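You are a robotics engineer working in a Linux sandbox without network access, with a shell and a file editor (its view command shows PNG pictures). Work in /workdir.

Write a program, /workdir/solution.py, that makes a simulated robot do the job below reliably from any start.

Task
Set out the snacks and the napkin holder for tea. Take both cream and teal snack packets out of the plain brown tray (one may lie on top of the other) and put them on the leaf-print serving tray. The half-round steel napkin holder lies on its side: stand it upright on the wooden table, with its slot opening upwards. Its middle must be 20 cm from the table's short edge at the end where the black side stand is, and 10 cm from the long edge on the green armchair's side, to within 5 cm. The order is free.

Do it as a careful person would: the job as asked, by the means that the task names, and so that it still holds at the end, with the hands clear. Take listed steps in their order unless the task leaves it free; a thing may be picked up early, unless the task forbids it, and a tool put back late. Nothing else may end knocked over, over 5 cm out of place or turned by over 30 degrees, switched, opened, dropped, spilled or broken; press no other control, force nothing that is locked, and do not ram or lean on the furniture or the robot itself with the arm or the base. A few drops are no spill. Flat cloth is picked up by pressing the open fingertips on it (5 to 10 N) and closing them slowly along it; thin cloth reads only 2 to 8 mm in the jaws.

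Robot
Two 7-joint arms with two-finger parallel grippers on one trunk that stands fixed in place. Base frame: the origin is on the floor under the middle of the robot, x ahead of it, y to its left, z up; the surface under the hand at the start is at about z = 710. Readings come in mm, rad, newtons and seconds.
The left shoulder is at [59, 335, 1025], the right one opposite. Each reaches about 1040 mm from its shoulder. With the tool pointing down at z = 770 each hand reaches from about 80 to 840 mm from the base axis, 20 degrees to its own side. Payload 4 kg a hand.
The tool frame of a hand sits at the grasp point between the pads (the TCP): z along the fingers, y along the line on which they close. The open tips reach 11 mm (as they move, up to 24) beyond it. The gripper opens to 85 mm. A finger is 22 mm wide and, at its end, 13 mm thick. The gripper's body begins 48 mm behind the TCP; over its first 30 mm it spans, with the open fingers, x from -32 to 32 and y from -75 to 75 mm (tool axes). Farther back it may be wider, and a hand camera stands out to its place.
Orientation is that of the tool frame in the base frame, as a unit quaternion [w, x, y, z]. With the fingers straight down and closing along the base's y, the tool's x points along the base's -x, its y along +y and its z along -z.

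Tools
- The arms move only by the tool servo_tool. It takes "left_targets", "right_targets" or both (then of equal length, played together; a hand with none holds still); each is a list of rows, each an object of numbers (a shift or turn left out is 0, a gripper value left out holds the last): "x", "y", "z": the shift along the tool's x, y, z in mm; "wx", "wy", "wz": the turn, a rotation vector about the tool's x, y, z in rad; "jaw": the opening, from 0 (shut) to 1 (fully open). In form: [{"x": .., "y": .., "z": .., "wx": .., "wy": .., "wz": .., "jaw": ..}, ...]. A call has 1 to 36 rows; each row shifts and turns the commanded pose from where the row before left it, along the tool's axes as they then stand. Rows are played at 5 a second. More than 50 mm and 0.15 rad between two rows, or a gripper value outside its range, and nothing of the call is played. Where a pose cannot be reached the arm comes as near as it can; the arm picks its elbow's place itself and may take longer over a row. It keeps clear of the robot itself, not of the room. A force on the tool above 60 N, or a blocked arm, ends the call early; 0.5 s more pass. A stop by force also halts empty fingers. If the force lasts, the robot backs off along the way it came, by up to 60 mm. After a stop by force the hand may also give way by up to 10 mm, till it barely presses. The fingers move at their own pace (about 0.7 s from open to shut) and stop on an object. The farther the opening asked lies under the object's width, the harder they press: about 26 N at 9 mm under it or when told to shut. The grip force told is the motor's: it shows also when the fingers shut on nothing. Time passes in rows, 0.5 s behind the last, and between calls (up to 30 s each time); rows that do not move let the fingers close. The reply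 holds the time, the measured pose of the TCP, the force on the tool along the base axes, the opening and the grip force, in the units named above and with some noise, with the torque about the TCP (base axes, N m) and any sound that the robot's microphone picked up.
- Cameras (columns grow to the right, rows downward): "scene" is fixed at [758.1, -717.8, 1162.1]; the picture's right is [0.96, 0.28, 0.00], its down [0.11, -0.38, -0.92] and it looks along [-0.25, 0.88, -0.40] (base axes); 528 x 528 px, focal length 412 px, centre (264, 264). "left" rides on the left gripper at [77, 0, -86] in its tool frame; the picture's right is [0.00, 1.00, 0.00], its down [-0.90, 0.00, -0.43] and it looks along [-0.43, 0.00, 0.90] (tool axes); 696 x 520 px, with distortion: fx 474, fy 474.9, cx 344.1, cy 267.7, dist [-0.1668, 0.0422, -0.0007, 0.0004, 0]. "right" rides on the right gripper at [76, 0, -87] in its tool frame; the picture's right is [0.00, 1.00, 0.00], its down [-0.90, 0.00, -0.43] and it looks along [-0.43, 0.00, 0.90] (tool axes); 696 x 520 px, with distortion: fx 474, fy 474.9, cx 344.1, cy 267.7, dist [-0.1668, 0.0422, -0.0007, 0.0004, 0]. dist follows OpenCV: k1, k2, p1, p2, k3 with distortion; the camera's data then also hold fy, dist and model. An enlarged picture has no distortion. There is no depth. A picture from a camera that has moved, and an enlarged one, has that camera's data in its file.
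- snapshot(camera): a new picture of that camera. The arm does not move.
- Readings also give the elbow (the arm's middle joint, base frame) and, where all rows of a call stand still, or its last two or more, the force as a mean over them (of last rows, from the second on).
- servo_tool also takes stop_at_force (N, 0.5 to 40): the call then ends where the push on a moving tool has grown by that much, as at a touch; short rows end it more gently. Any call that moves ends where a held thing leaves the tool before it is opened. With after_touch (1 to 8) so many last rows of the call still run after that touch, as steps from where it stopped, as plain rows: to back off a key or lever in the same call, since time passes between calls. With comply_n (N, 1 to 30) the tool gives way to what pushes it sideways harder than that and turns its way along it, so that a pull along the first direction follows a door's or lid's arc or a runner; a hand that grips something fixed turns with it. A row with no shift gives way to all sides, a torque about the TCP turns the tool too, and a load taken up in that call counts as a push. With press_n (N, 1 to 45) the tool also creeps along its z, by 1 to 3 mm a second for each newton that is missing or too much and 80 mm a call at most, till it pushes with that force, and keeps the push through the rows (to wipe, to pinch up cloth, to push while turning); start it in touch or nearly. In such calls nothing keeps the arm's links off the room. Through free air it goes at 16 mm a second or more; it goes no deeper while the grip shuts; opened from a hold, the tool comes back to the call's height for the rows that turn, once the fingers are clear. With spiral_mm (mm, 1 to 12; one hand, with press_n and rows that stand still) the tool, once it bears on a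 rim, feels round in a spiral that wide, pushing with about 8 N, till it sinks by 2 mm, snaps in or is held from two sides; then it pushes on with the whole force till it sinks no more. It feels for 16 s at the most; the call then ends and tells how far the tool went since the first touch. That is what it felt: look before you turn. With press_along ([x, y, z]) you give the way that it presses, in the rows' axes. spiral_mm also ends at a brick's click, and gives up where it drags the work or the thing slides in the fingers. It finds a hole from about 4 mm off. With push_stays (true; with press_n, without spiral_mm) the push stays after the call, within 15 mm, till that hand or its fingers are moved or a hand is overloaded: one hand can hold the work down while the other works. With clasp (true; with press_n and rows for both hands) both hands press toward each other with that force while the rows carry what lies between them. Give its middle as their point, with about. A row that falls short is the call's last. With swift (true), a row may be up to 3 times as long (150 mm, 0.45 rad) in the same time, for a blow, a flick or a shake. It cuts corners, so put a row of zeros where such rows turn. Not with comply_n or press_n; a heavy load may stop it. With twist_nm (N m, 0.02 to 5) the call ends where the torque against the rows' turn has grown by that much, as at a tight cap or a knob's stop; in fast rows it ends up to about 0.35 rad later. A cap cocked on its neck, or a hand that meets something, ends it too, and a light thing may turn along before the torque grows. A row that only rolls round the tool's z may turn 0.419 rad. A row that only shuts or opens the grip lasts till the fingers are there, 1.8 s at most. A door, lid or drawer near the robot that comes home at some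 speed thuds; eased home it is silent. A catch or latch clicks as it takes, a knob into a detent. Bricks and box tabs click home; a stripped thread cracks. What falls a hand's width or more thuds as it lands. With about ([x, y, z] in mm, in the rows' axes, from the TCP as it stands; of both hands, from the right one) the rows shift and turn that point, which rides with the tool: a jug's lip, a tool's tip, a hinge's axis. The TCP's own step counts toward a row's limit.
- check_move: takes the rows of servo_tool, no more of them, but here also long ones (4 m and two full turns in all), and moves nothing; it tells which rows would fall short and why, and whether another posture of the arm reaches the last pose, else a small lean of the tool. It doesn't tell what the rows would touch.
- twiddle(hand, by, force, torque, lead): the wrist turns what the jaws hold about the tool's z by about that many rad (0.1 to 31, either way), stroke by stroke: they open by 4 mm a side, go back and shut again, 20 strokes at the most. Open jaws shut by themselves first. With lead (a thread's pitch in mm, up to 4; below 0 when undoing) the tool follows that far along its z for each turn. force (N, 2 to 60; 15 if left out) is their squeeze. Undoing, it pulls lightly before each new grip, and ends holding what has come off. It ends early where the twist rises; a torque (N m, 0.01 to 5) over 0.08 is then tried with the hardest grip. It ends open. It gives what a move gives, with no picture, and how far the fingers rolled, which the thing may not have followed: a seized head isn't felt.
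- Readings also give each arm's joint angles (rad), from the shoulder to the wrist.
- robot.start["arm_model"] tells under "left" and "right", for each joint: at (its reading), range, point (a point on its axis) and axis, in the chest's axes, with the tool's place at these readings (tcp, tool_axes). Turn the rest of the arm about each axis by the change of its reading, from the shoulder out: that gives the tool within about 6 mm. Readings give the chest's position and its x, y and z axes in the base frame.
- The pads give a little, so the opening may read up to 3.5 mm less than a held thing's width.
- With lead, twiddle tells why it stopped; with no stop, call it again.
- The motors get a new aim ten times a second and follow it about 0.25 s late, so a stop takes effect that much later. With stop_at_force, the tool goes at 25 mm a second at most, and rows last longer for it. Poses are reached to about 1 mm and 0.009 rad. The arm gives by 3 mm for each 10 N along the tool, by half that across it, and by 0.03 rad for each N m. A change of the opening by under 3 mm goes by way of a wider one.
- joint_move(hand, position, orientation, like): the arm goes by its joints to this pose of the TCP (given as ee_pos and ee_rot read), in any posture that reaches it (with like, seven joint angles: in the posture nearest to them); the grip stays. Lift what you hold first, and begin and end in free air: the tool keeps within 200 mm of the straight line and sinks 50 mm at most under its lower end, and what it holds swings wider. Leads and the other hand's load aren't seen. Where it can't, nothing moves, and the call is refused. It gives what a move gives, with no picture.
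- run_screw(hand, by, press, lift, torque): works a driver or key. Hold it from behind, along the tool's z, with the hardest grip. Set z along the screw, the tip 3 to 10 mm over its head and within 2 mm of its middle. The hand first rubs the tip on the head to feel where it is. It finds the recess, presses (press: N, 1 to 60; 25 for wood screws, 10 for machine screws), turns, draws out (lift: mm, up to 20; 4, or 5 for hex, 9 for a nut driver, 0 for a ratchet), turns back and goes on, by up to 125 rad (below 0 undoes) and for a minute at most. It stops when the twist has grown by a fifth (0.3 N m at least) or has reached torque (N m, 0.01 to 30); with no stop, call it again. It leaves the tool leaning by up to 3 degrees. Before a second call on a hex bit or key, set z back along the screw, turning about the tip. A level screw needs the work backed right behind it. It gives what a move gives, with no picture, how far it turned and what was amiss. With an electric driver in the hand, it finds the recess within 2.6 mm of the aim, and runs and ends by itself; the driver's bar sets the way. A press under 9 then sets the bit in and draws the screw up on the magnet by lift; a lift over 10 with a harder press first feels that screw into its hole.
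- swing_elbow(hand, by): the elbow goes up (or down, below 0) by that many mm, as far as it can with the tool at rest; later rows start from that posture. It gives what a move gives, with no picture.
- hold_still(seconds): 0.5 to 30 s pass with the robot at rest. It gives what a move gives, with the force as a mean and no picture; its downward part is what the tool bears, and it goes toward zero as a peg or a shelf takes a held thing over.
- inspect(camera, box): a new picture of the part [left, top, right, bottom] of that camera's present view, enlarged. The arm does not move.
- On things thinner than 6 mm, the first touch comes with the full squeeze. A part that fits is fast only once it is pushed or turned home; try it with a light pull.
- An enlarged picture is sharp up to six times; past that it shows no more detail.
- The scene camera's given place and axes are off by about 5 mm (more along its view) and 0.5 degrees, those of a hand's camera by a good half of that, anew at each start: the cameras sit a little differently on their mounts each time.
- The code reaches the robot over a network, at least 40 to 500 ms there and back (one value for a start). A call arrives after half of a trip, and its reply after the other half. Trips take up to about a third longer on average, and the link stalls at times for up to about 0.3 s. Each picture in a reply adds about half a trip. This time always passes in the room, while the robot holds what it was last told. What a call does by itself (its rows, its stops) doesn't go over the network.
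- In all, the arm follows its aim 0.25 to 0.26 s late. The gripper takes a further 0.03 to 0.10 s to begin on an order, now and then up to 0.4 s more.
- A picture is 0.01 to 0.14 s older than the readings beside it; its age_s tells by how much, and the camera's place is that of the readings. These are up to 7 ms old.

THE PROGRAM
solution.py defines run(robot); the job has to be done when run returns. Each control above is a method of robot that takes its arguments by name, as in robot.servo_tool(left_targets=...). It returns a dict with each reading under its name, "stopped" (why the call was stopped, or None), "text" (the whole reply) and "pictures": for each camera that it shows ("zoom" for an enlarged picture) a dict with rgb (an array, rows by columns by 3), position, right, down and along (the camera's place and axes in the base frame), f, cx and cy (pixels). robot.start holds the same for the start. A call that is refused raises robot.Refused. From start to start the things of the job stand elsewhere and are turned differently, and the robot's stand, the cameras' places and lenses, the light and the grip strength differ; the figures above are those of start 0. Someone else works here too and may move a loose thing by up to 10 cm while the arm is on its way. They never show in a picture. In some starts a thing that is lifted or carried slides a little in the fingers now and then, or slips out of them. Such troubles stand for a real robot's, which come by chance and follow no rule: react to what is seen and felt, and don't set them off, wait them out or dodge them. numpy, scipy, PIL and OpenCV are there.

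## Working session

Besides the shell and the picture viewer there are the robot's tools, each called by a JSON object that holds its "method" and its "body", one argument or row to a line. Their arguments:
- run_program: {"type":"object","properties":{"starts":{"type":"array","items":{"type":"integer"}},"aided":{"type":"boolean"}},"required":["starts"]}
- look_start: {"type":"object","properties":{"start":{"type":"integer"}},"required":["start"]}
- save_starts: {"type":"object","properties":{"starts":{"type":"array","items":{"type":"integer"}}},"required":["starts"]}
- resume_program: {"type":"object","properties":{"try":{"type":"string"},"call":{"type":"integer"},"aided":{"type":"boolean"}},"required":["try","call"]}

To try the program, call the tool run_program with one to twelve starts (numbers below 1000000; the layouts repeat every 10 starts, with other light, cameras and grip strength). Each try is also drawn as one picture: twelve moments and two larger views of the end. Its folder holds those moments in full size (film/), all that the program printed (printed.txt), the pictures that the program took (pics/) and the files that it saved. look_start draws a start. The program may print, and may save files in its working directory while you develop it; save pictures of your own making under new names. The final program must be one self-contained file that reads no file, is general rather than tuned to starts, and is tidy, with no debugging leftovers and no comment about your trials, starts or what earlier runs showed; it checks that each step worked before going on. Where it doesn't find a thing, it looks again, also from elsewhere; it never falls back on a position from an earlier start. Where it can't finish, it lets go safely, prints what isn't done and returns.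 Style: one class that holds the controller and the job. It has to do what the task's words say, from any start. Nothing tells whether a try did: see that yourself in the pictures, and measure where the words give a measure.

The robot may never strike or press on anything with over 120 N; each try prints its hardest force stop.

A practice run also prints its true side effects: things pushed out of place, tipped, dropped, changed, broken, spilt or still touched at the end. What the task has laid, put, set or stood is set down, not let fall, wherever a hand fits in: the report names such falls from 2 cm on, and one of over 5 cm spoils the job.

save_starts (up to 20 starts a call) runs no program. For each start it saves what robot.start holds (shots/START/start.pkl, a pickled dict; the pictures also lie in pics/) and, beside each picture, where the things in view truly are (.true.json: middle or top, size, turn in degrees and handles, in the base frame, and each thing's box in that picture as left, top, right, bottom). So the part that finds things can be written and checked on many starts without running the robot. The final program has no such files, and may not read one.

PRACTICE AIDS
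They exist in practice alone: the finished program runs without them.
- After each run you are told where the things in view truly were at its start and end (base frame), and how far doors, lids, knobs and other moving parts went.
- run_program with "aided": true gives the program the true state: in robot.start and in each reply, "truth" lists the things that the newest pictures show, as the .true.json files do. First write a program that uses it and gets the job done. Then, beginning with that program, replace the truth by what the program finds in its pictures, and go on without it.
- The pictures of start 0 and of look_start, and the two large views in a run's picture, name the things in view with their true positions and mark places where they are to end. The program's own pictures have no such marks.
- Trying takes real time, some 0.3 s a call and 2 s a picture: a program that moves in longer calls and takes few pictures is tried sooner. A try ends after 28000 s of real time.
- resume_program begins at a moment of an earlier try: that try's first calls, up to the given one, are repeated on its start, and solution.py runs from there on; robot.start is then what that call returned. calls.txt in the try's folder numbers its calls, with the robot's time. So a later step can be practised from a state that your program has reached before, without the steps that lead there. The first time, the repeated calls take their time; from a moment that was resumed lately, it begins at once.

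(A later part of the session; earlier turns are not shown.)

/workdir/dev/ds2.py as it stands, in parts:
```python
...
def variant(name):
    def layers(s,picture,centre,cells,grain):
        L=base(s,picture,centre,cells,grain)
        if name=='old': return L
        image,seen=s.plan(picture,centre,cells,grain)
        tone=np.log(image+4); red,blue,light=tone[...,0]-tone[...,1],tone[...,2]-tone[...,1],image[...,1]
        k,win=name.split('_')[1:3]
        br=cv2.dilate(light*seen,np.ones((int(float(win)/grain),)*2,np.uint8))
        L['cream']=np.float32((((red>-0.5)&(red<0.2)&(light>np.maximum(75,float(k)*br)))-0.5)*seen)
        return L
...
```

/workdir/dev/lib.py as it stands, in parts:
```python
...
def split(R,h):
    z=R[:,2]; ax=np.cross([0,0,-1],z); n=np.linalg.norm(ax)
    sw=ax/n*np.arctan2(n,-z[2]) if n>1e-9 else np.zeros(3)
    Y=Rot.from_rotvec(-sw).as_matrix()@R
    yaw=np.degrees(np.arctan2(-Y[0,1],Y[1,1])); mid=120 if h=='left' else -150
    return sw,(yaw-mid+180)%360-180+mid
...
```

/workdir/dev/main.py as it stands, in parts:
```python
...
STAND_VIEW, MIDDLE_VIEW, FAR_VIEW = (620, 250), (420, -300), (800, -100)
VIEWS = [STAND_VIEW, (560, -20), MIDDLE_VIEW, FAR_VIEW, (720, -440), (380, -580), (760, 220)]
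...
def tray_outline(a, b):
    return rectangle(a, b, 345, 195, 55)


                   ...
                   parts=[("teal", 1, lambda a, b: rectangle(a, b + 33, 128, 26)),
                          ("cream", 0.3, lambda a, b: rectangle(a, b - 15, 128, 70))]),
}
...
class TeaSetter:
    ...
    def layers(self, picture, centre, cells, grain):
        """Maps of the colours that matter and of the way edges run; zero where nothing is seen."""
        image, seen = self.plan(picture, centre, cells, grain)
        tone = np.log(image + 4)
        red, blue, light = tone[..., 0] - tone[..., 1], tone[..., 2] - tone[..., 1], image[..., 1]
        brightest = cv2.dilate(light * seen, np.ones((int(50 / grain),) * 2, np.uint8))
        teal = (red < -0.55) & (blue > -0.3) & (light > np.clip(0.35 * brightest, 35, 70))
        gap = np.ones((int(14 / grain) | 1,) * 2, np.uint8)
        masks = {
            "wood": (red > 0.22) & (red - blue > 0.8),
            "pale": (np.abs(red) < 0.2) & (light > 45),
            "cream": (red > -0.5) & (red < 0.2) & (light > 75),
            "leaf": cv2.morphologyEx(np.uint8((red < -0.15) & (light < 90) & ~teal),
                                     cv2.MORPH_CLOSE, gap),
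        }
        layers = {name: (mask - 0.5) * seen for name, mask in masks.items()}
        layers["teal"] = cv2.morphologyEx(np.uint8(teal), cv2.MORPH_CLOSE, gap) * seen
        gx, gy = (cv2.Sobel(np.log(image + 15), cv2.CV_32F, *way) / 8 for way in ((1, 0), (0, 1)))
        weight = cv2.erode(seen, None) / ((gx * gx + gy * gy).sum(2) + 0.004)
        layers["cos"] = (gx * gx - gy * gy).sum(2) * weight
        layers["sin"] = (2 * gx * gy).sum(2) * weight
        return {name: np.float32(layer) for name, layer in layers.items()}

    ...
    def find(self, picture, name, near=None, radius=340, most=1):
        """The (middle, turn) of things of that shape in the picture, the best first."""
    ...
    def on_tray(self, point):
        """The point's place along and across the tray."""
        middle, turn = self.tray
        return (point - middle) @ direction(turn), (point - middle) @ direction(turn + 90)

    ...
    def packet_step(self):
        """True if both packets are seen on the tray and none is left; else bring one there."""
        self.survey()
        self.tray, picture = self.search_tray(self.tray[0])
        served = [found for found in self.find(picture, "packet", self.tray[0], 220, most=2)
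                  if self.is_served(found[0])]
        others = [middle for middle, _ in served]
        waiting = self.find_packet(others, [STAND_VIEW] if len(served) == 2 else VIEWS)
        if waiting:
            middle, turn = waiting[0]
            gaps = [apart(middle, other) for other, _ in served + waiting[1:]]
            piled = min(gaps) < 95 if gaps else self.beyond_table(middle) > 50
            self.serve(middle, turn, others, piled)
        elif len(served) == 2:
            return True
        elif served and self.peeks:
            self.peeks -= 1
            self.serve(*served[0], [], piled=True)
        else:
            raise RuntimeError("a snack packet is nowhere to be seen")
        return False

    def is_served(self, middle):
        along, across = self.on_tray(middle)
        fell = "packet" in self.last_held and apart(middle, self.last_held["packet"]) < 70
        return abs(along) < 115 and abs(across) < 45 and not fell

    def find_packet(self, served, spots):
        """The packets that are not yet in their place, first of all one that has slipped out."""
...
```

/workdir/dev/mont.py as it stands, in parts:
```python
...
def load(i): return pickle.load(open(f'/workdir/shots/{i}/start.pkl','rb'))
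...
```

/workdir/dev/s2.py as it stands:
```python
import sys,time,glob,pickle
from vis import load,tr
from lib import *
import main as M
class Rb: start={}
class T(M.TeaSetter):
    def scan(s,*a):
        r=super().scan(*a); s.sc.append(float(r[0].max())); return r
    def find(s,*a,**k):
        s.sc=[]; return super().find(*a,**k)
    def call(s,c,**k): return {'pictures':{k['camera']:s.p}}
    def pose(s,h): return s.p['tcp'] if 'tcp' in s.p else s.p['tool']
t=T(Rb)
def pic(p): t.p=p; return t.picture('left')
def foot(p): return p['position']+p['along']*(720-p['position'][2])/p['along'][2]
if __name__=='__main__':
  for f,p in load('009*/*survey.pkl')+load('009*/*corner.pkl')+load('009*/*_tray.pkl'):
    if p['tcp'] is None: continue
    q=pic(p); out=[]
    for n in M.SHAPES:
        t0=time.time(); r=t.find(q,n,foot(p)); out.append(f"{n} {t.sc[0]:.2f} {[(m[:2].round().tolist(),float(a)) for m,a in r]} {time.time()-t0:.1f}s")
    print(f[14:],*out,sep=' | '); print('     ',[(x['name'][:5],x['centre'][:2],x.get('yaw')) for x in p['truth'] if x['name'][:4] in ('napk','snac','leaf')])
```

```bash
cd /workdir/dev; python3 - <<'EOF'
s=open('ds2.py').read()
s=s.replace("""        br=cv2.dilate""","""        if name[0]=='g':
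            L['cream']=np.float32((((red>-0.5)&(red<0.2))*np.clip((light-float(k))/(float(win)-float(k)),0,1)-0.5)*seen); return L
        br=cv2.dilate""")
open('ds2.py','w').write(s)
EOF
time HARD=1 python3 ds2.py g_40_160_0.35 g_40_200_0.45 g_50_140_0.3 g_20_220_0.55 2>&1 | cut -c1-1100 | grep -v "^ low"; python3 - <<'EOF'
import pickle
P={v:pickle.load(open(f'/workdir/dev/ds2_{v}.pk','rb')) for v in 'old r_0.7_50_0.3 g_40_160_0.35 g_40_200_0.45 g_50_140_0.3 g_20_220_0.55'.split()}
skip=('017_start102','020_start183','020_start186','021_start208','021_start210')
for v,(pos,neg) in P.items(): print(v,[(float(a),c[:3]+c[9:-4]) for a,b,c in pos if not c.startswith(skip)][:14])
EOF
```

```text
1500
156
g_40_160_0.35 178 err pct [ 8. 99. 99. 99.] missed 24 false 23 
 neg [(0.81, '020191/x09', [608.0, 99.0], 55), (0.81, '0153/x09', [659.0, 103.0], 74), (0.75, '020186/x29', [362.0, -443.0], 66), (0.63, '020191/x07', [581.0, -21.0], 76), (0.61, '021210/x61', [566.0, -57.0], 83), (0.59, '021210/x14', [618.0, 172.0], 47), (0.56, '021207/x31', [453.0, -57.0], 58), (0.55, '021207/x21', [453.0, -57.0], 58), (0.55, '0133/x42', [674.0, -86.0], 81), (0.54, '0133/x34', [675.0, -86.0], 82), (0.53, '0133/x26', [674.0, -82.0], 84), (0.51, '017110/x27', [475.0, -147.0], 52), (0.51, '017110/x20', [478.0, -146.0], 55), (0.46, '021210/x31', [573.0, -57.0], 96), (0.42, '017107/x09', [647.0, 102.0], 77), (0.4, '022223/x20', [688.0, -58.0], 97), (0.39, '021210/x81', [566.0, -58.0], 91), (0.39, '019173/x16', [683.0, -56.0], 99), (0.39, '017110/x18', [499.0, -148.0], 76), (0.38, '019173/x31', [684.0, -56.0], 100), (0.38, '019163/x16', [684.0, -57.0], 105), (0.38, '019153/x39', [626.0, -58.0], 69), (0.36, '017103/x22', [669.0, -58.0], 101), (0.35, '020184/x17', [657.0, -23.0], 72), (0.34, '020183/x87',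 [515.0, -179.0], 66), (0.34, '020183/x79', [515.0, -179.0], 66)]
g_40_200_0.45 178 err pct [ 8. 99. 99. 99.] missed 24 false 24 
 neg [(0.81, '020191/x09', [608.0, 99.0], 55), (0.81, '0153/x09', [659.0, 103.0], 74), (0.76, '020186/x29', [362.0, -443.0], 66), (0.63, '020191/x07', [581.0, -21.0], 76), (0.61, '021210/x61', [566.0, -57.0], 83), (0.59, '021210/x14', [618.0, 172.0], 47), (0.56, '021207/x31', [453.0, -57.0], 58), (0.55, '021207/x21', [453.0, -54.0], 61), (0.54, '0133/x42', [674.0, -85.0], 82), (0.53, '0133/x34', [675.0, -86.0], 82), (0.52, '017110/x20', [479.0, -146.0], 56), (0.52, '0133/x26', [674.0, -82.0], 84), (0.51, '017110/x27', [477.0, -147.0], 54), (0.46, '021210/x31', [573.0, -57.0], 96), (0.46, '017110/x18', [481.0, -149.0], 58), (0.42, '017107/x09', [647.0, 102.0], 77), (0.4, '022223/x20', [688.0, -58.0], 97), (0.39, '021210/x81', [566.0, -58.0], 91), (0.39, '019173/x16', [683.0, -56.0], 99), (0.38, '019173/x31', [684.0, -56.0], 100), (0.38, '019163/x16', [684.0, -57.0], 105), (0.37, '019153/x39', [626.0, -58.0], 69), (0.37, '017103/x22', [669.0, -58.0], 101), (0.36, '020184/x17', [657.0, -23.0], 72), (0.34, '020183/x87', [515.0, -179.0], 66), (0.34, '020183/x79', [515.0, -179.0], 66)]
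g_50_140_0.3 178 err pct [ 8. 99. 99. 99.] missed 24 false 22 
 neg [(0.81, '0153/x09', [659.0, 103.0], 74), (0.8, '020191/x09', [608.0, 99.0], 55), (0.74, '020186/x29', [355.0, -440.0], 65), (0.63, '020191/x07', [581.0, -21.0], 76), (0.61, '021210/x61', [566.0, -57.0], 83), (0.58, '021210/x14', [619.0, 172.0], 46), (0.56, '021207/x31', [453.0, -57.0], 58), (0.55, '021207/x21', [453.0, -57.0], 58), (0.54, '0133/x42', [674.0, -86.0], 81), (0.54, '0133/x34', [675.0, -86.0], 82), (0.53, '0133/x26', [674.0, -82.0], 84), (0.49, '017110/x27', [475.0, -147.0], 52), (0.49, '017110/x20', [478.0, -146.0], 55), (0.46, '021210/x31', [573.0, -57.0], 96), (0.42, '017107/x09', [647.0, 102.0], 77), (0.39, '022223/x20', [688.0, -58.0], 97), (0.38, '021210/x81', [566.0, -58.0], 91), (0.38, '019173/x31', [684.0, -56.0], 100), (0.38, '019173/x16', [683.0, -56.0], 99), (0.38, '019163/x16', [684.0, -57.0], 105), (0.37, '019153/x39', [626.0, -58.0], 69), (0.36, '017103/x22', [669.0, -58.0], 101), (0.35, '020184/x17', [656.0, -23.0], 72), (0.34, '019153/x16', [625.0, -57.0], 70), (0.33, '021203/x32', [528.0, -57.0], 78), (0.33, '021203/x18', [529.0, -56.0], 79)]
g_20_220_0.55 178 err pct [ 8. 99. 99. 99.] missed 24 false 26 
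 neg [(0.81, '020191/x09', [608.0, 99.0], 55), (0.81, '0153/x09', [660.0, 103.0], 74), (0.78, '020186/x29', [364.0, -444.0], 66), (0.63, '020191/x07', [580.0, -20.0], 76), (0.62, '021210/x61', [566.0, -57.0], 83), (0.61, '021208/x16', [376.0, -281.0], 63), (0.6, '021210/x14', [617.0, 173.0], 48), (0.57, '021207/x31', [453.0, -57.0], 58), (0.56, '021207/x21', [453.0, -54.0], 61), (0.56, '0133/x42', [674.0, -86.0], 81), (0.55, '0133/x34', [675.0, -86.0], 82), (0.54, '0133/x26', [674.0, -82.0], 84), (0.53, '017110/x20', [478.0, -146.0], 55), (0.52, '017110/x27', [474.0, -147.0], 51), (0.47, '021210/x31', [573.0, -57.0], 96), (0.47, '017110/x18', [484.0, -149.0], 60), (0.41, '017107/x09', [649.0, 102.0], 77), (0.4, '022223/x20', [688.0, -58.0], 97), (0.4, '019173/x16', [683.0, -56.0], 99), (0.4, '019163/x16', [684.0, -57.0], 105), (0.39, '021210/x81', [566.0, -58.0], 91), (0.39, '019173/x31', [684.0, -56.0], 100), (0.38, '019153/x39', [626.0, -58.0], 69), (0.38, '017103/x22', [669.0, -58.0], 101), (0.36, '020183/x87', [515.0, -179.0], 66), (0.36, '020183/x79', [515.0, -179.0], 66)]
old [(0.0, '01138/x06_p_near'), (0.0, '025250/x09'), (0.31, '020191/x38'), (0.31, '020191/x23'), (0.32, '01139/x06_p_near'), (0.39, '020180/x23'), (0.4, '017101/x10'), (0.4, '020181/x18'), (0.43, '01668/x19'), (0.43, '020182/x16'), (0.44, '025245/x15'), (0.44, '017111/x19'), (0.44, '017111/x13'), (0.45, '0153/x15')]
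r_0.7_50_0.3 [(0.0, '01138/x06_p_near'), (0.0, '01139/x06_p_near'), (0.3, '020191/x23'), (0.31, '020191/x38'), (0.32, '017111/x19'), (0.34, '017111/x13'), (0.35, '020180/x23'), (0.37, '017101/x10'), (0.37, '020181/x18'), (0.41, '01668/x19'), (0.41, '020182/x16'), (0.43, '0153/x15'), (0.43, '020191/x25'), (0.43, '022221/x16')]
g_40_160_0.35 [(0.0, '01138/x06_p_near'), (0.31, '01139/x06_p_near'), (0.31, '020191/x23'), (0.32, '020191/x38'), (0.36, '020180/x23'), (0.38, '020181/x18'), (0.4, '017111/x13'), (0.4, '017111/x19'), (0.41, '017101/x10'), (0.43, '01668/x19'), (0.44, '020182/x16'), (0.46, '025245/x15'), (0.46, '020191/x25'), (0.47, '0153/x15')]
g_40_200_0.45 [(0.0, '01138/x06_p_near'), (0.3, '01139/x06_p_near'), (0.31, '020191/x23'), (0.34, '020191/x38'), (0.36, '020180/x23'), (0.38, '020181/x18'), (0.4, '017111/x13'), (0.4, '017111/x19'), (0.41, '017101/x10'), (0.44, '01668/x19'), (0.44, '020182/x16'), (0.47, '0153/x15'), (0.47, '022221/x16'), (0.48, '020191/x25')]
g_50_140_0.3 [(0.0, '01138/x06_p_near'), (0.3, '020191/x23'), (0.31, '01139/x06_p_near'), (0.31, '020191/x38'), (0.36, '020180/x23'), (0.38, '020181/x18'), (0.39, '017101/x10'), (0.41, '017111/x13'), (0.41, '017111/x19'), (0.42, '01668/x19'), (0.43, '020182/x16'), (0.44, '025245/x15'), (0.45, '020191/x25'), (0.45, '020191/x28')]
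g_20_220_0.55 [(0.0, '01138/x06_p_near'), (0.0, '01139/x06_p_near'), (0.32, '020191/x23'), (0.36, '020191/x38'), (0.37, '020180/x23'), (0.39, '020181/x18'), (0.42, '017101/x10'), (0.42, '017111/x19'), (0.42, '017111/x13'), (0.44, '020182/x16'), (0.46, '01668/x19'), (0.48, '0153/x15'), (0.48, '022221/x16'), (0.49, '017110/x27')]
real	4m36.269s
user	8m31.037s
sys	0m25.159s
```

```bash
cd /workdir/dev; cp main.py main_v4.py; python3 - <<'EOF'
s=open('main.py').read()
s=s.replace('("cream", 0.3, lambda','("cream", 0.35, lambda')
s=s.replace('''"cream": (red > -0.5) & (red < 0.2) & (light > 75),''','''"cream": ((red > -0.5) & (red < 0.2)) * np.clip((light - 40) / 120, 0, 1),''')
old=s[s.index('        served = [found for found in self.find(picture, "packet", self.tray[0], 220, most=2)'):s.index('        if waiting:\n            middle, turn = waiting[0]')]
new='''        served, waiting = [], []
        for middle, turn in self.find(picture, "packet", self.tray[0], 220, most=2):
            if tray_outline(*self.on_tray(middle)) < 20:
                (served if self.is_served(middle) else waiting).append((middle, turn))
        others = [middle for middle, _ in served]
        waiting = waiting or self.find_packet(others, [STAND_VIEW] if len(served) == 2 else VIEWS)
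'''
s=s.replace(old,new)
open('main.py','w').write(s)
EOF
diff main_v4.py main.py; awk 'length>100' main.py
cat > f1.py <<'EOF'
FAULTS = {260 + i: [('Hm', 120 - 12 * i), ('Hm', 110 - 12 * ((i + 5) % 12))] for i in range(12)}
EOF
cat main.py trace.py fault.py f1.py > ../solution.py; cat ev.py; cat pk.py
```

```text
68c68
<                           ("cream", 0.3, lambda a, b: rectangle(a, b - 15, 128, 70))]),
---
>                           ("cream", 0.35, lambda a, b: rectangle(a, b - 15, 128, 70))]),
369c369
<             "cream": (red > -0.5) & (red < 0.2) & (light > 75),
---
>             "cream": ((red > -0.5) & (red < 0.2)) * np.clip((light - 40) / 120, 0, 1),
678,679c678,681
<         served = [found for found in self.find(picture, "packet", self.tray[0], 220, most=2)
<                   if self.is_served(found[0])]
---
>         served, waiting = [], []
>         for middle, turn in self.find(picture, "packet", self.tray[0], 220, most=2):
>             if tray_outline(*self.on_tray(middle)) < 20:
>                 (served if self.is_served(middle) else waiting).append((middle, turn))
681c683
<         waiting = self.find_packet(others, [STAND_VIEW] if len(served) == 2 else VIEWS)
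---
>         waiting = waiting or self.find_packet(others, [STAND_VIEW] if len(served) == 2 else VIEWS)
import sys,re,glob
for d in sorted(sum([glob.glob('../runs/'+a) for a in sys.argv[1:]],[])):
    L=open(d+'/log.txt').read().splitlines()
    if not any('LET GO' in l for l in L): continue
    print('==',d[8:])
    cl=lambda l: re.sub(r' M\d\.\d\d| el \[[^]]*\]| F \[[^]]*\]|\(\w+ hand\): the |; the comm.*','',l)[:150]
    for i,l in enumerate(L):
        if 'LET GO' in l:
            for x in L[max(i-3,0):i]: print('  ',cl(x))
            nx=[x for x in L[i:] if ' find ' in x and '[(' in x and 'tray' not in x][:1]
            print('     ->',cl(nx[0]) if nx else None)
import sys,re,glob
for d in sorted(sum([glob.glob('../runs/'+a) for a in sys.argv[1:]],[])):
    L=open(d+'/log.txt').read().splitlines(); out=[]; tr=None
    def sn(l): return [tuple(map(int,m)) for m in re.findall(r"'snac', (-?\d+), (-?\d+), (-?\d+)",l)]
    for i,l in enumerate(L):
        if 'truth' in l and sn(l): tr=sn(l)
        if re.search(r' pinch<serve \[',l):
            z=re.search(r'\[(.*?)\]',l).group(1).replace('.','').split()
            w=next((x for x in L[i:i+4] if 'weight' in x),''); s=next((x for x in L[i:i+5] if 'still' in x),'')
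            ww=w.split()[2+(l.split()[1]=='r')] if w else '-'
            og=re.search(r' o (\S+) g (\S+)',L[i+1]) if i+1<len(L) else None
            out.append(f"\n   {tr} {l.split()[1]} pinch {','.join(z)} w{ww} {og.group(0) if og else ''}")
        if 'FAULT' in l: out.append(' FAULT'+l.split('FAULT')[1])
        elif 'left the tool' in l or 'held thing' in l: out.append(' SLIP '+re.search(r'\[(.*?)\]',l).group(0)+l.split()[2][:14])
    print(d[8:],''.join(out),'\n   end',tr)
```

{"method": "run_program", "body": {
  "starts": [260,261,262,263,264,265,266,267,268,269,270,271],
  "aided": true
}}

```text
start 260: the program ran to its end; ended at 378 s after 152 calls; force stops 0; side effects: none; picture: runs/026_start260/film.png
truly, at the start (base frame, mm): snack packet middle [661.0, 178.0, 742.0], turned 89.0 degrees; serving tray top [436.0, -147.0, 713.0], turned -179.0 degrees; snack packet middle [661.0, 177.0, 723.0], turned 90.0 degrees; napkin holder middle [621.0, 304.0, 725.0], turned 39.0 degrees; leaf-print serving tray middle [436.0, -147.0, 718.0], turned -179.0 degrees; brown tray middle [722.0, 230.0, 731.0], turned -90.0 degrees; tea cup middle [776.0, 232.0, 743.0], turned 10.0 degrees; tea cup middle [820.0, 277.0, 743.0], turned -92.0 degrees; tea cup middle [824.0, 205.0, 743.0], turned 80.0 degrees; tea cup middle [866.0, 251.0, 743.0], turned 87.0 degrees
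truly, at the end (base frame, mm): snack packet middle [380.0, -149.0, 725.0]; serving tray top [436.0, -147.0, 713.0], turned -179.0 degrees; snack packet middle [507.0, -146.0, 725.0]; napkin holder middle [887.0, -151.0, 748.0], turned -167.0 degrees; brown tray middle [722.0, 230.0, 731.0], turned -90.0 degrees; tea cup middle [776.0, 232.0, 743.0], turned 10.0 degrees; tea cup middle [820.0, 277.0, 743.0], turned -92.0 degrees; tea cup middle [824.0, 205.0, 743.0], turned 80.0 degrees; tea cup middle [866.0, 251.0, 743.0], turned 87.0 degrees
Trying again: stopped in row 6 (left hand): the held thing left the tool
Trying again: stopped in row 6 (left hand): the held thing left the tool
Trying again: injected slip
Trying again: injected slip
Done: both packets are on the tray and the napkin holder stands at its place.

start 261: the program ran to its end; ended at 334 s after 143 calls; force stops 0; side effects: none; picture: runs/026_start261/film.png
truly, at the start (base frame, mm): snack packet middle [611.0, 178.0, 742.0], turned 89.0 degrees; serving tray top [326.0, -312.0, 713.0], turned -80.0 degrees; snack packet middle [611.0, 177.0, 723.0], turned 90.0 degrees; napkin holder middle [571.0, 304.0, 725.0], turned 39.0 degrees; brown tray middle [672.0, 231.0, 731.0], turned -90.0 degrees; tea cup middle [726.0, 233.0, 743.0], turned 10.0 degrees; leaf-print serving tray middle [326.0, -312.0, 718.0], turned -80.0 degrees; tea cup middle [774.0, 205.0, 743.0], turned 80.0 degrees; tea cup middle [770.0, 278.0, 743.0], turned -92.0 degrees; tea cup middle [815.0, 251.0, 743.0], turned 87.0 degrees; placemat middle [658.0, -525.0, 710.0]
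truly, at the end (base frame, mm): snack packet middle [345.0, -360.0, 728.0]; serving tray top [326.0, -312.0, 713.0], turned -80.0 degrees; snack packet middle [305.0, -230.0, 727.0]; napkin holder middle [827.0, -151.0, 748.0], turned -167.0 degrees; tea cup middle [726.0, 233.0, 743.0], turned 10.0 degrees; brown tray middle [672.0, 230.0, 731.0], turned -90.0 degrees; tea cup middle [770.0, 278.0, 743.0], turned -92.0 degrees; tea cup middle [774.0, 205.0, 743.0], turned 80.0 degrees; tea cup middle [816.0, 251.0, 743.0], turned 87.0 degrees
Trying again: stopped in row 4 (left hand): the held thing left the tool
Trying again: injected slip
Trying again: injected slip
Done: both packets are on the tray and the napkin holder stands at its place.

start 262: the program ran to its end; ended at 330 s after 138 calls; force stops 0; side effects: none; picture: runs/026_start262/film.png
truly, at the start (base frame, mm): snack packet middle [611.0, 228.0, 742.0], turned 89.0 degrees; serving tray top [380.0, -209.0, 713.0], turned 82.0 degrees; snack packet middle [611.0, 227.0, 723.0], turned 90.0 degrees; napkin holder middle [571.0, 354.0, 725.0], turned 39.0 degrees; brown tray middle [672.0, 280.0, 731.0], turned -90.0 degrees; tea cup middle [726.0, 282.0, 743.0], turned 10.0 degrees; tea cup middle [770.0, 327.0, 743.0], turned -92.0 degrees; tea cup middle [774.0, 255.0, 743.0], turned 80.0 degrees; leaf-print serving tray middle [380.0, -209.0, 718.0], turned 82.0 degrees; tea cup middle [816.0, 301.0, 743.0], turned 87.0 degrees
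truly, at the end (base frame, mm): snack packet middle [354.0, -260.0, 726.0]; serving tray top [380.0, -209.0, 713.0], turned 82.0 degrees; snack packet middle [386.0, -122.0, 725.0]; napkin holder middle [828.0, -99.0, 748.0], turned -163.0 degrees; tea cup middle [726.0, 282.0, 743.0], turned 10.0 degrees; brown tray middle [672.0, 280.0, 731.0], turned -90.0 degrees; tea cup middle [774.0, 255.0, 743.0], turned 80.0 degrees; tea cup middle [770.0, 327.0, 743.0], turned -92.0 degrees; tea cup middle [816.0, 301.0, 743.0], turned 87.0 degrees
Trying again: injected slip
Trying again: stopped in row 4 (left hand): the held thing left the tool
Trying again: injected slip
Done: both packets are on the tray and the napkin holder stands at its place.

start 263: the program ran to its end; ended at 312 s after 142 calls; force stops 0; side effects: none; picture: runs/026_start263/film.png
truly, at the start (base frame, mm): snack packet middle [661.0, 178.0, 742.0], turned 89.0 degrees; serving tray top [544.0, -134.0, 713.0], turned -177.0 degrees; snack packet middle [661.0, 177.0, 723.0], turned 90.0 degrees; napkin holder middle [621.0, 304.0, 725.0], turned 39.0 degrees; brown tray middle [722.0, 230.0, 731.0], turned -90.0 degrees; tea cup middle [776.0, 232.0, 743.0], turned 10.0 degrees; leaf-print serving tray middle [544.0, -134.0, 718.0], turned -177.0 degrees; tea cup middle [820.0, 277.0, 743.0], turned -92.0 degrees; tea cup middle [824.0, 205.0, 743.0], turned 80.0 degrees; tea cup middle [866.0, 251.0, 743.0], turned 87.0 degrees
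truly, at the end (base frame, mm): snack packet middle [498.0, -139.0, 728.0]; serving tray top [544.0, -134.0, 713.0], turned -177.0 degrees; snack packet middle [624.0, -119.0, 725.0]; napkin holder middle [884.0, -149.0, 748.0], turned -167.0 degrees; brown tray middle [722.0, 230.0, 731.0], turned -90.0 degrees; tea cup middle [776.0, 232.0, 743.0], turned 10.0 degrees; tea cup middle [820.0, 277.0, 743.0], turned -92.0 degrees; tea cup middle [824.0, 205.0, 743.0], turned 80.0 degrees; leaf-print serving tray middle [544.0, -134.0, 718.0], turned -177.0 degrees; tea cup middle [866.0, 251.0, 743.0], turned 87.0 degrees
Trying again: stopped in row 4 (left hand): the held thing left the tool
Trying again: injected slip
Trying again: injected slip
Done: both packets are on the tray and the napkin holder stands at its place.

start 264: the program ran to its end; ended at 377 s after 152 calls; force stops 0; side effects: none; picture: runs/026_start264/film.png
truly, at the start (base frame, mm): snack packet middle [661.0, 178.0, 742.0], turned 89.0 degrees; serving tray top [399.0, -288.0, 713.0], turned -75.0 degrees; snack packet middle [661.0, 177.0, 723.0], turned 90.0 degrees; napkin holder middle [621.0, 304.0, 725.0], turned 39.0 degrees; leaf-print serving tray middle [399.0, -288.0, 718.0], turned -75.0 degrees; brown tray middle [722.0, 230.0, 731.0], turned -90.0 degrees; tea cup middle [776.0, 232.0, 743.0], turned 10.0 degrees; tea cup middle [824.0, 205.0, 743.0], turned 80.0 degrees; tea cup middle [820.0, 277.0, 743.0], turned -92.0 degrees; tea cup middle [866.0, 251.0, 743.0], turned 87.0 degrees
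truly, at the end (base frame, mm): snack packet middle [417.0, -347.0, 725.0]; serving tray top [399.0, -288.0, 713.0], turned -75.0 degrees; snack packet middle [392.0, -214.0, 724.0]; napkin holder middle [880.0, -151.0, 748.0], turned -167.0 degrees; brown tray middle [722.0, 230.0, 731.0], turned -90.0 degrees; tea cup middle [776.0, 232.0, 743.0], turned 10.0 degrees; tea cup middle [820.0, 277.0, 743.0], turned -92.0 degrees; tea cup middle [824.0, 205.0, 743.0], turned 80.0 degrees; tea cup middle [866.0, 251.0, 743.0], turned 87.0 degrees
Trying again: the napkin holder is no longer where it was seen
Trying again: injected slip
Trying again: stopped in row 4 (left hand): the held thing left the tool
Trying again: injected slip
Done: both packets are on the tray and the napkin holder stands at its place.

start 265: the program ran to its end; ended at 407 s after 177 calls; force stops 0; side effects: none; picture: runs/026_start265/film.png
truly, at the start (base frame, mm): snack packet middle [611.0, 178.0, 742.0], turned 89.0 degrees; serving tray top [315.0, -451.0, 713.0], turned -90.0 degrees; snack packet middle [611.0, 177.0, 723.0], turned 90.0 degrees; napkin holder middle [571.0, 304.0, 725.0], turned 39.0 degrees; brown tray middle [672.0, 231.0, 731.0], turned -90.0 degrees; placemat middle [658.0, -525.0, 710.0]; tea cup middle [726.0, 233.0, 743.0], turned 10.0 degrees; leaf-print serving tray middle [315.0, -451.0, 718.0], turned -90.0 degrees; tea cup middle [774.0, 205.0, 743.0], turned 80.0 degrees; tea cup middle [770.0, 278.0, 743.0], turned -92.0 degrees; tea cup middle [815.0, 251.0, 743.0], turned 87.0 degrees
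truly, at the end (base frame, mm): snack packet middle [305.0, -510.0, 727.0]; serving tray top [315.0, -451.0, 713.0], turned -90.0 degrees; snack packet middle [309.0, -377.0, 725.0]; napkin holder middle [827.0, -151.0, 748.0], turned -167.0 degrees; tea cup middle [726.0, 233.0, 743.0], turned 10.0 degrees; brown tray middle [672.0, 230.0, 731.0], turned -90.0 degrees; tea cup middle [770.0, 278.0, 743.0], turned -92.0 degrees; tea cup middle [774.0, 205.0, 743.0], turned 80.0 degrees; tea cup middle [815.0, 251.0, 743.0], turned 87.0 degrees
Trying again: injected slip
Trying again: the napkin holder is no longer where it was seen
Trying again: injected slip
Trying again: stopped in row 5 (left hand): the held thing left the tool
Trying again: stopped in row 8 (left hand): the held thing left the tool
Done: both packets are on the tray and the napkin holder stands at its place.

start 266: the program ran to its end; ended at 357 s after 160 calls; force stops 0; side effects: none; picture: runs/026_start266/film.png
truly, at the start (base frame, mm): snack packet middle [661.0, 228.0, 742.0], turned 89.0 degrees; serving tray top [366.0, -337.0, 713.0], turned -96.0 degrees; snack packet middle [661.0, 227.0, 723.0], turned 90.0 degrees; napkin holder middle [621.0, 354.0, 725.0], turned 39.0 degrees; brown tray middle [722.0, 280.0, 731.0], turned -90.0 degrees; tea cup middle [776.0, 282.0, 743.0], turned 10.0 degrees; leaf-print serving tray middle [366.0, -337.0, 718.0], turned -96.0 degrees; tea cup middle [820.0, 327.0, 743.0], turned -92.0 degrees; tea cup middle [824.0, 255.0, 743.0], turned 80.0 degrees; tea cup middle [866.0, 301.0, 743.0], turned 87.0 degrees
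truly, at the end (base frame, mm): snack packet middle [365.0, -397.0, 727.0]; serving tray top [366.0, -337.0, 713.0], turned -96.0 degrees; snack packet middle [361.0, -260.0, 726.0]; napkin holder middle [882.0, -98.0, 748.0], turned -28.0 degrees; brown tray middle [722.0, 280.0, 731.0], turned -90.0 degrees; tea cup middle [776.0, 282.0, 743.0], turned 10.0 degrees; tea cup middle [824.0, 255.0, 743.0], turned 80.0 degrees; tea cup middle [820.0, 327.0, 743.0], turned -92.0 degrees
Trying again: the pinch does not hold just one snack packet firmly
Trying again: injected slip
Trying again: injected slip
Trying again: stopped in row 17 (left hand): the held thing left the tool
Done: both packets are on the tray and the napkin holder stands at its place.

start 267: the program ran to its end; ended at 352 s after 147 calls; force stops 0; side effects: none; picture: runs/026_start267/film.png
truly, at the start (base frame, mm): snack packet middle [661.0, 178.0, 742.0], turned 89.0 degrees; serving tray top [437.0, -159.0, 713.0], turned 89.0 degrees; snack packet middle [661.0, 177.0, 723.0], turned 90.0 degrees; napkin holder middle [621.0, 304.0, 725.0], turned 39.0 degrees; leaf-print serving tray middle [437.0, -159.0, 718.0], turned 89.0 degrees; brown tray middle [722.0, 230.0, 731.0], turned -90.0 degrees; tea cup middle [776.0, 232.0, 743.0], turned 10.0 degrees
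truly, at the end (base frame, mm): snack packet middle [453.0, -210.0, 724.0]; serving tray top [434.0, -159.0, 713.0], turned 90.0 degrees; snack packet middle [421.0, -75.0, 724.0]; napkin holder middle [880.0, -151.0, 748.0], turned -31.0 degrees; brown tray middle [722.0, 230.0, 731.0], turned -90.0 degrees; tea cup middle [776.0, 232.0, 743.0], turned 10.0 degrees; tea cup middle [820.0, 277.0, 743.0], turned -92.0 degrees; tea cup middle [824.0, 205.0, 743.0], turned 80.0 degrees; tea cup middle [866.0, 251.0, 743.0], turned 87.0 degrees
Trying again: injected slip
Trying again: stopped in row 2 (left hand): the held thing left the tool
Trying again: stopped in row 17 (left hand): the held thing left the tool
Done: both packets are on the tray and the napkin holder stands at its place.

start 268: the program ran to its end; ended at 332 s after 147 calls; force stops 0; side effects: none; picture: runs/026_start268/film.png
truly, at the start (base frame, mm): snack packet middle [611.0, 228.0, 742.0], turned 89.0 degrees; serving tray top [390.0, -161.0, 713.0], turned 88.0 degrees; snack packet middle [611.0, 227.0, 723.0], turned 90.0 degrees; napkin holder middle [571.0, 354.0, 725.0], turned 39.0 degrees; leaf-print serving tray middle [390.0, -161.0, 718.0], turned 88.0 degrees; brown tray middle [672.0, 280.0, 731.0], turned -90.0 degrees; tea cup middle [726.0, 282.0, 743.0], turned 10.0 degrees; tea cup middle [774.0, 255.0, 743.0], turned 80.0 degrees; tea cup middle [770.0, 327.0, 743.0], turned -92.0 degrees; placemat middle [657.0, -475.0, 710.0]
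truly, at the end (base frame, mm): snack packet middle [403.0, -211.0, 724.0]; serving tray top [390.0, -161.0, 713.0], turned 88.0 degrees; snack packet middle [386.0, -71.0, 725.0]; napkin holder middle [830.0, -96.0, 748.0], turned -163.0 degrees; tea cup middle [726.0, 282.0, 743.0], turned 10.0 degrees; brown tray middle [672.0, 280.0, 731.0], turned -90.0 degrees; tea cup middle [774.0, 255.0, 743.0], turned 80.0 degrees; tea cup middle [770.0, 327.0, 743.0], turned -92.0 degrees; tea cup middle [816.0, 301.0, 743.0], turned 87.0 degrees
Trying again: the napkin holder is no longer where it was seen
Trying again: injected slip
Trying again: stopped in row 4 (left hand): the held thing left the tool
Trying again: stopped in row 5 (left hand): the held thing left the tool
Done: both packets are on the tray and the napkin holder stands at its place.

start 269: the program ran to its end; ended at 274 s after 111 calls; force stops 0; side effects: none; picture: runs/026_start269/film.png
truly, at the start (base frame, mm): snack packet middle [611.0, 228.0, 742.0], turned 89.0 degrees; serving tray top [342.0, -347.0, 713.0], turned -77.0 degrees; snack packet middle [611.0, 227.0, 723.0], turned 90.0 degrees; napkin holder middle [571.0, 354.0, 725.0], turned 39.0 degrees; brown tray middle [672.0, 281.0, 731.0], turned -90.0 degrees; tea cup middle [726.0, 283.0, 743.0], turned 10.0 degrees; tea cup middle [770.0, 328.0, 743.0], turned -92.0 degrees; tea cup middle [774.0, 255.0, 743.0], turned 80.0 degrees; leaf-print serving tray middle [342.0, -347.0, 718.0], turned -77.0 degrees; tea cup middle [815.0, 301.0, 743.0], turned 87.0 degrees; placemat middle [658.0, -475.0, 710.0]
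truly, at the end (base frame, mm): snack packet middle [340.0, -413.0, 723.0]; serving tray top [342.0, -347.0, 713.0], turned -78.0 degrees; snack packet middle [312.0, -284.0, 724.0]; napkin holder middle [834.0, -106.0, 748.0], turned -164.0 degrees; tea cup middle [726.0, 283.0, 743.0], turned 10.0 degrees; brown tray middle [672.0, 281.0, 731.0], turned -90.0 degrees; tea cup middle [774.0, 255.0, 743.0], turned 80.0 degrees; tea cup middle [770.0, 328.0, 743.0], turned -92.0 degrees; tea cup middle [815.0, 301.0, 743.0], turned 87.0 degrees
Trying again: injected slip
Done: both packets are on the tray and the napkin holder stands at its place.

start 270: the program ran to its end; ended at 317 s after 139 calls; force stops 0; side effects: none; picture: runs/026_start270/film.png
truly, at the start (base frame, mm): snack packet middle [661.0, 178.0, 742.0], turned 89.0 degrees; serving tray top [436.0, -147.0, 713.0], turned -179.0 degrees; snack packet middle [661.0, 177.0, 723.0], turned 90.0 degrees; napkin holder middle [621.0, 304.0, 725.0], turned 39.0 degrees; leaf-print serving tray middle [436.0, -147.0, 718.0], turned -179.0 degrees; brown tray middle [722.0, 230.0, 731.0], turned -90.0 degrees; tea cup middle [776.0, 232.0, 743.0], turned 10.0 degrees; tea cup middle [824.0, 205.0, 743.0], turned 80.0 degrees; tea cup middle [820.0, 277.0, 743.0], turned -92.0 degrees
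truly, at the end (base frame, mm): snack packet middle [374.0, -145.0, 725.0]; serving tray top [436.0, -147.0, 713.0], turned -179.0 degrees; snack packet middle [499.0, -138.0, 725.0]; napkin holder middle [883.0, -151.0, 748.0], turned -167.0 degrees; brown tray middle [722.0, 230.0, 731.0], turned -90.0 degrees; tea cup middle [776.0, 232.0, 743.0], turned 10.0 degrees; tea cup middle [820.0, 277.0, 743.0], turned -92.0 degrees; tea cup middle [824.0, 205.0, 743.0], turned 80.0 degrees; tea cup middle [866.0, 251.0, 743.0], turned 87.0 degrees
Trying again: the napkin holder is no longer where it was seen
Trying again: stopped in row 6 (left hand): the held thing left the tool
Trying again: injected slip
Done: both packets are on the tray and the napkin holder stands at its place.

start 271: the program ran to its end; ended at 266 s after 111 calls; force stops 0; side effects: none; picture: runs/026_start271/film.png
truly, at the start (base frame, mm): snack packet middle [611.0, 178.0, 742.0], turned 89.0 degrees; serving tray top [326.0, -312.0, 713.0], turned -80.0 degrees; snack packet middle [611.0, 177.0, 723.0], turned 90.0 degrees; napkin holder middle [571.0, 304.0, 725.0], turned 39.0 degrees; leaf-print serving tray middle [326.0, -312.0, 718.0], turned -80.0 degrees; placemat middle [658.0, -525.0, 710.0]; brown tray middle [672.0, 231.0, 731.0], turned -90.0 degrees; tea cup middle [726.0, 233.0, 743.0], turned 10.0 degrees
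truly, at the end (base frame, mm): snack packet middle [356.0, -355.0, 724.0]; serving tray top [326.0, -312.0, 713.0], turned -80.0 degrees; snack packet middle [320.0, -221.0, 725.0]; napkin holder middle [830.0, -148.0, 748.0], turned -166.0 degrees; tea cup middle [726.0, 233.0, 743.0], turned 10.0 degrees; brown tray middle [672.0, 231.0, 731.0], turned -90.0 degrees; tea cup middle [770.0, 278.0, 743.0], turned -92.0 degrees; tea cup middle [774.0, 205.0, 743.0], turned 80.0 degrees; tea cup middle [815.0, 251.0, 743.0], turned 87.0 degrees
Trying again: injected slip
Done: both packets are on the tray and the napkin holder stands at its place.
```

```bash
cd /workdir/dev; grep -H "left the tool\|held thing\|FAULT" ../runs/026_*/log.txt | sed 's/ el \[.*//; s/..\/runs\/026_//' | cut -c1-150
```

```text
start260/log.txt: 181.1 l move<carry [622. 305. 794.] F [0.3, 0.2, -0.5] M0.01 o 60.3 g 0.0
start260/log.txt: 219.3 l move<carry [625. 310. 796.] F [0.5, -0.5, 0.0] M0.04 o 60.6 g 0.0
start260/log.txt: 260.0 FAULT ('Hm', 120)
start260/log.txt: 294.3 FAULT ('Hm', 50)
start261/log.txt:  51.1 l move<pinch [616. 178. 792.] F [-0.9, 0.1, 0.1] M0.02 o 6.5 g 0.8
start261/log.txt: 209.8 FAULT ('Hm', 108)
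start261/log.txt: 239.6 FAULT ('Hm', 38)
start262/log.txt: 181.1 FAULT ('Hm', 96)
start262/log.txt: 213.1 l move<carry [565. 200. 797.] F [0.0, 0.7, 0.2] M0.06 o 60.0 g 0.1
start262/log.txt: 245.4 FAULT ('Hm', 26)
start263/log.txt:  51.5 l move<pinch [664. 177. 794.] F [0.1, -0.3, -0.3] M0.03 o 4.9 g 2.2
start263/log.txt: 201.3 FAULT ('Hm', 84)
start263/log.txt: 230.6 FAULT ('Hm', 14)
start264/log.txt: 210.8 FAULT ('Hm', 72)
start264/log.txt: 244.2 l move<carry [619. 106. 801.] F [-0.3, 0.6, 0.5] M0.04 o 60.0 g 0.0
start264/log.txt: 275.7 FAULT ('Hm', 2)
start265/log.txt: 171.1 FAULT ('Hm', 60)
start265/log.txt: 259.5 FAULT ('Hm', -10)
start265/log.txt: 295.5 l move<carry [574.  19. 797.] F [-0.2, 0.3, 0.0] M0.04 o 60.7 g 0.1
start265/log.txt: 324.7 l move<carry [617. -55. 800.] F [0.6, 1.4, -0.3] M0.10 o 60.4 g 0.0
start266/log.txt: 208.2 FAULT ('Hm', 48)
start266/log.txt: 237.1 FAULT ('Hm', -22)
start266/log.txt: 269.8 l move<carry [ 691. -117.  804.] F [0.3, 0.3, -0.1] M0.01 o 60.1 g 0.1
start267/log.txt: 171.1 FAULT ('Hm', 36)
start267/log.txt: 224.8 l move<carry [617. -24. 803.] F [0.4, 0.4, 0.7] M0.07 o 60.8 g 0.1
start267/log.txt: 264.2 l move<carry [ 691. -120.  805.] F [-0.1, 0.0, -0.6] M0.02 o 59.9 g 0.1
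start268/log.txt: 199.9 FAULT ('Hm', 24)
start268/log.txt: 228.7 l move<carry [603.  87. 801.] F [0.0, 0.3, 0.1] M0.04 o 60.1 g 0.2
start268/log.txt: 255.3 l move<carry [604.  73. 801.] F [0.1, -0.5, -0.4] M0.01 o 60.3 g 0.1
start269/log.txt: 176.3 FAULT ('Hm', 12)
start270/log.txt: 191.2 l move<carry [636. 253. 794.] F [-0.6, -0.3, -0.7] M0.03 o 59.8 g 0.0
start270/log.txt: 226.7 FAULT ('Hm', 0)
start271/log.txt: 171.2 FAULT ('Hm', -12)
```

```bash
cd /workdir/dev; cat main.py trace.py > ../solution.py; df -h /workdir | tail -1; du -sh ../runs
```

```text
/dev/vda        252G   12G   70G  15% /
11G	../runs
```

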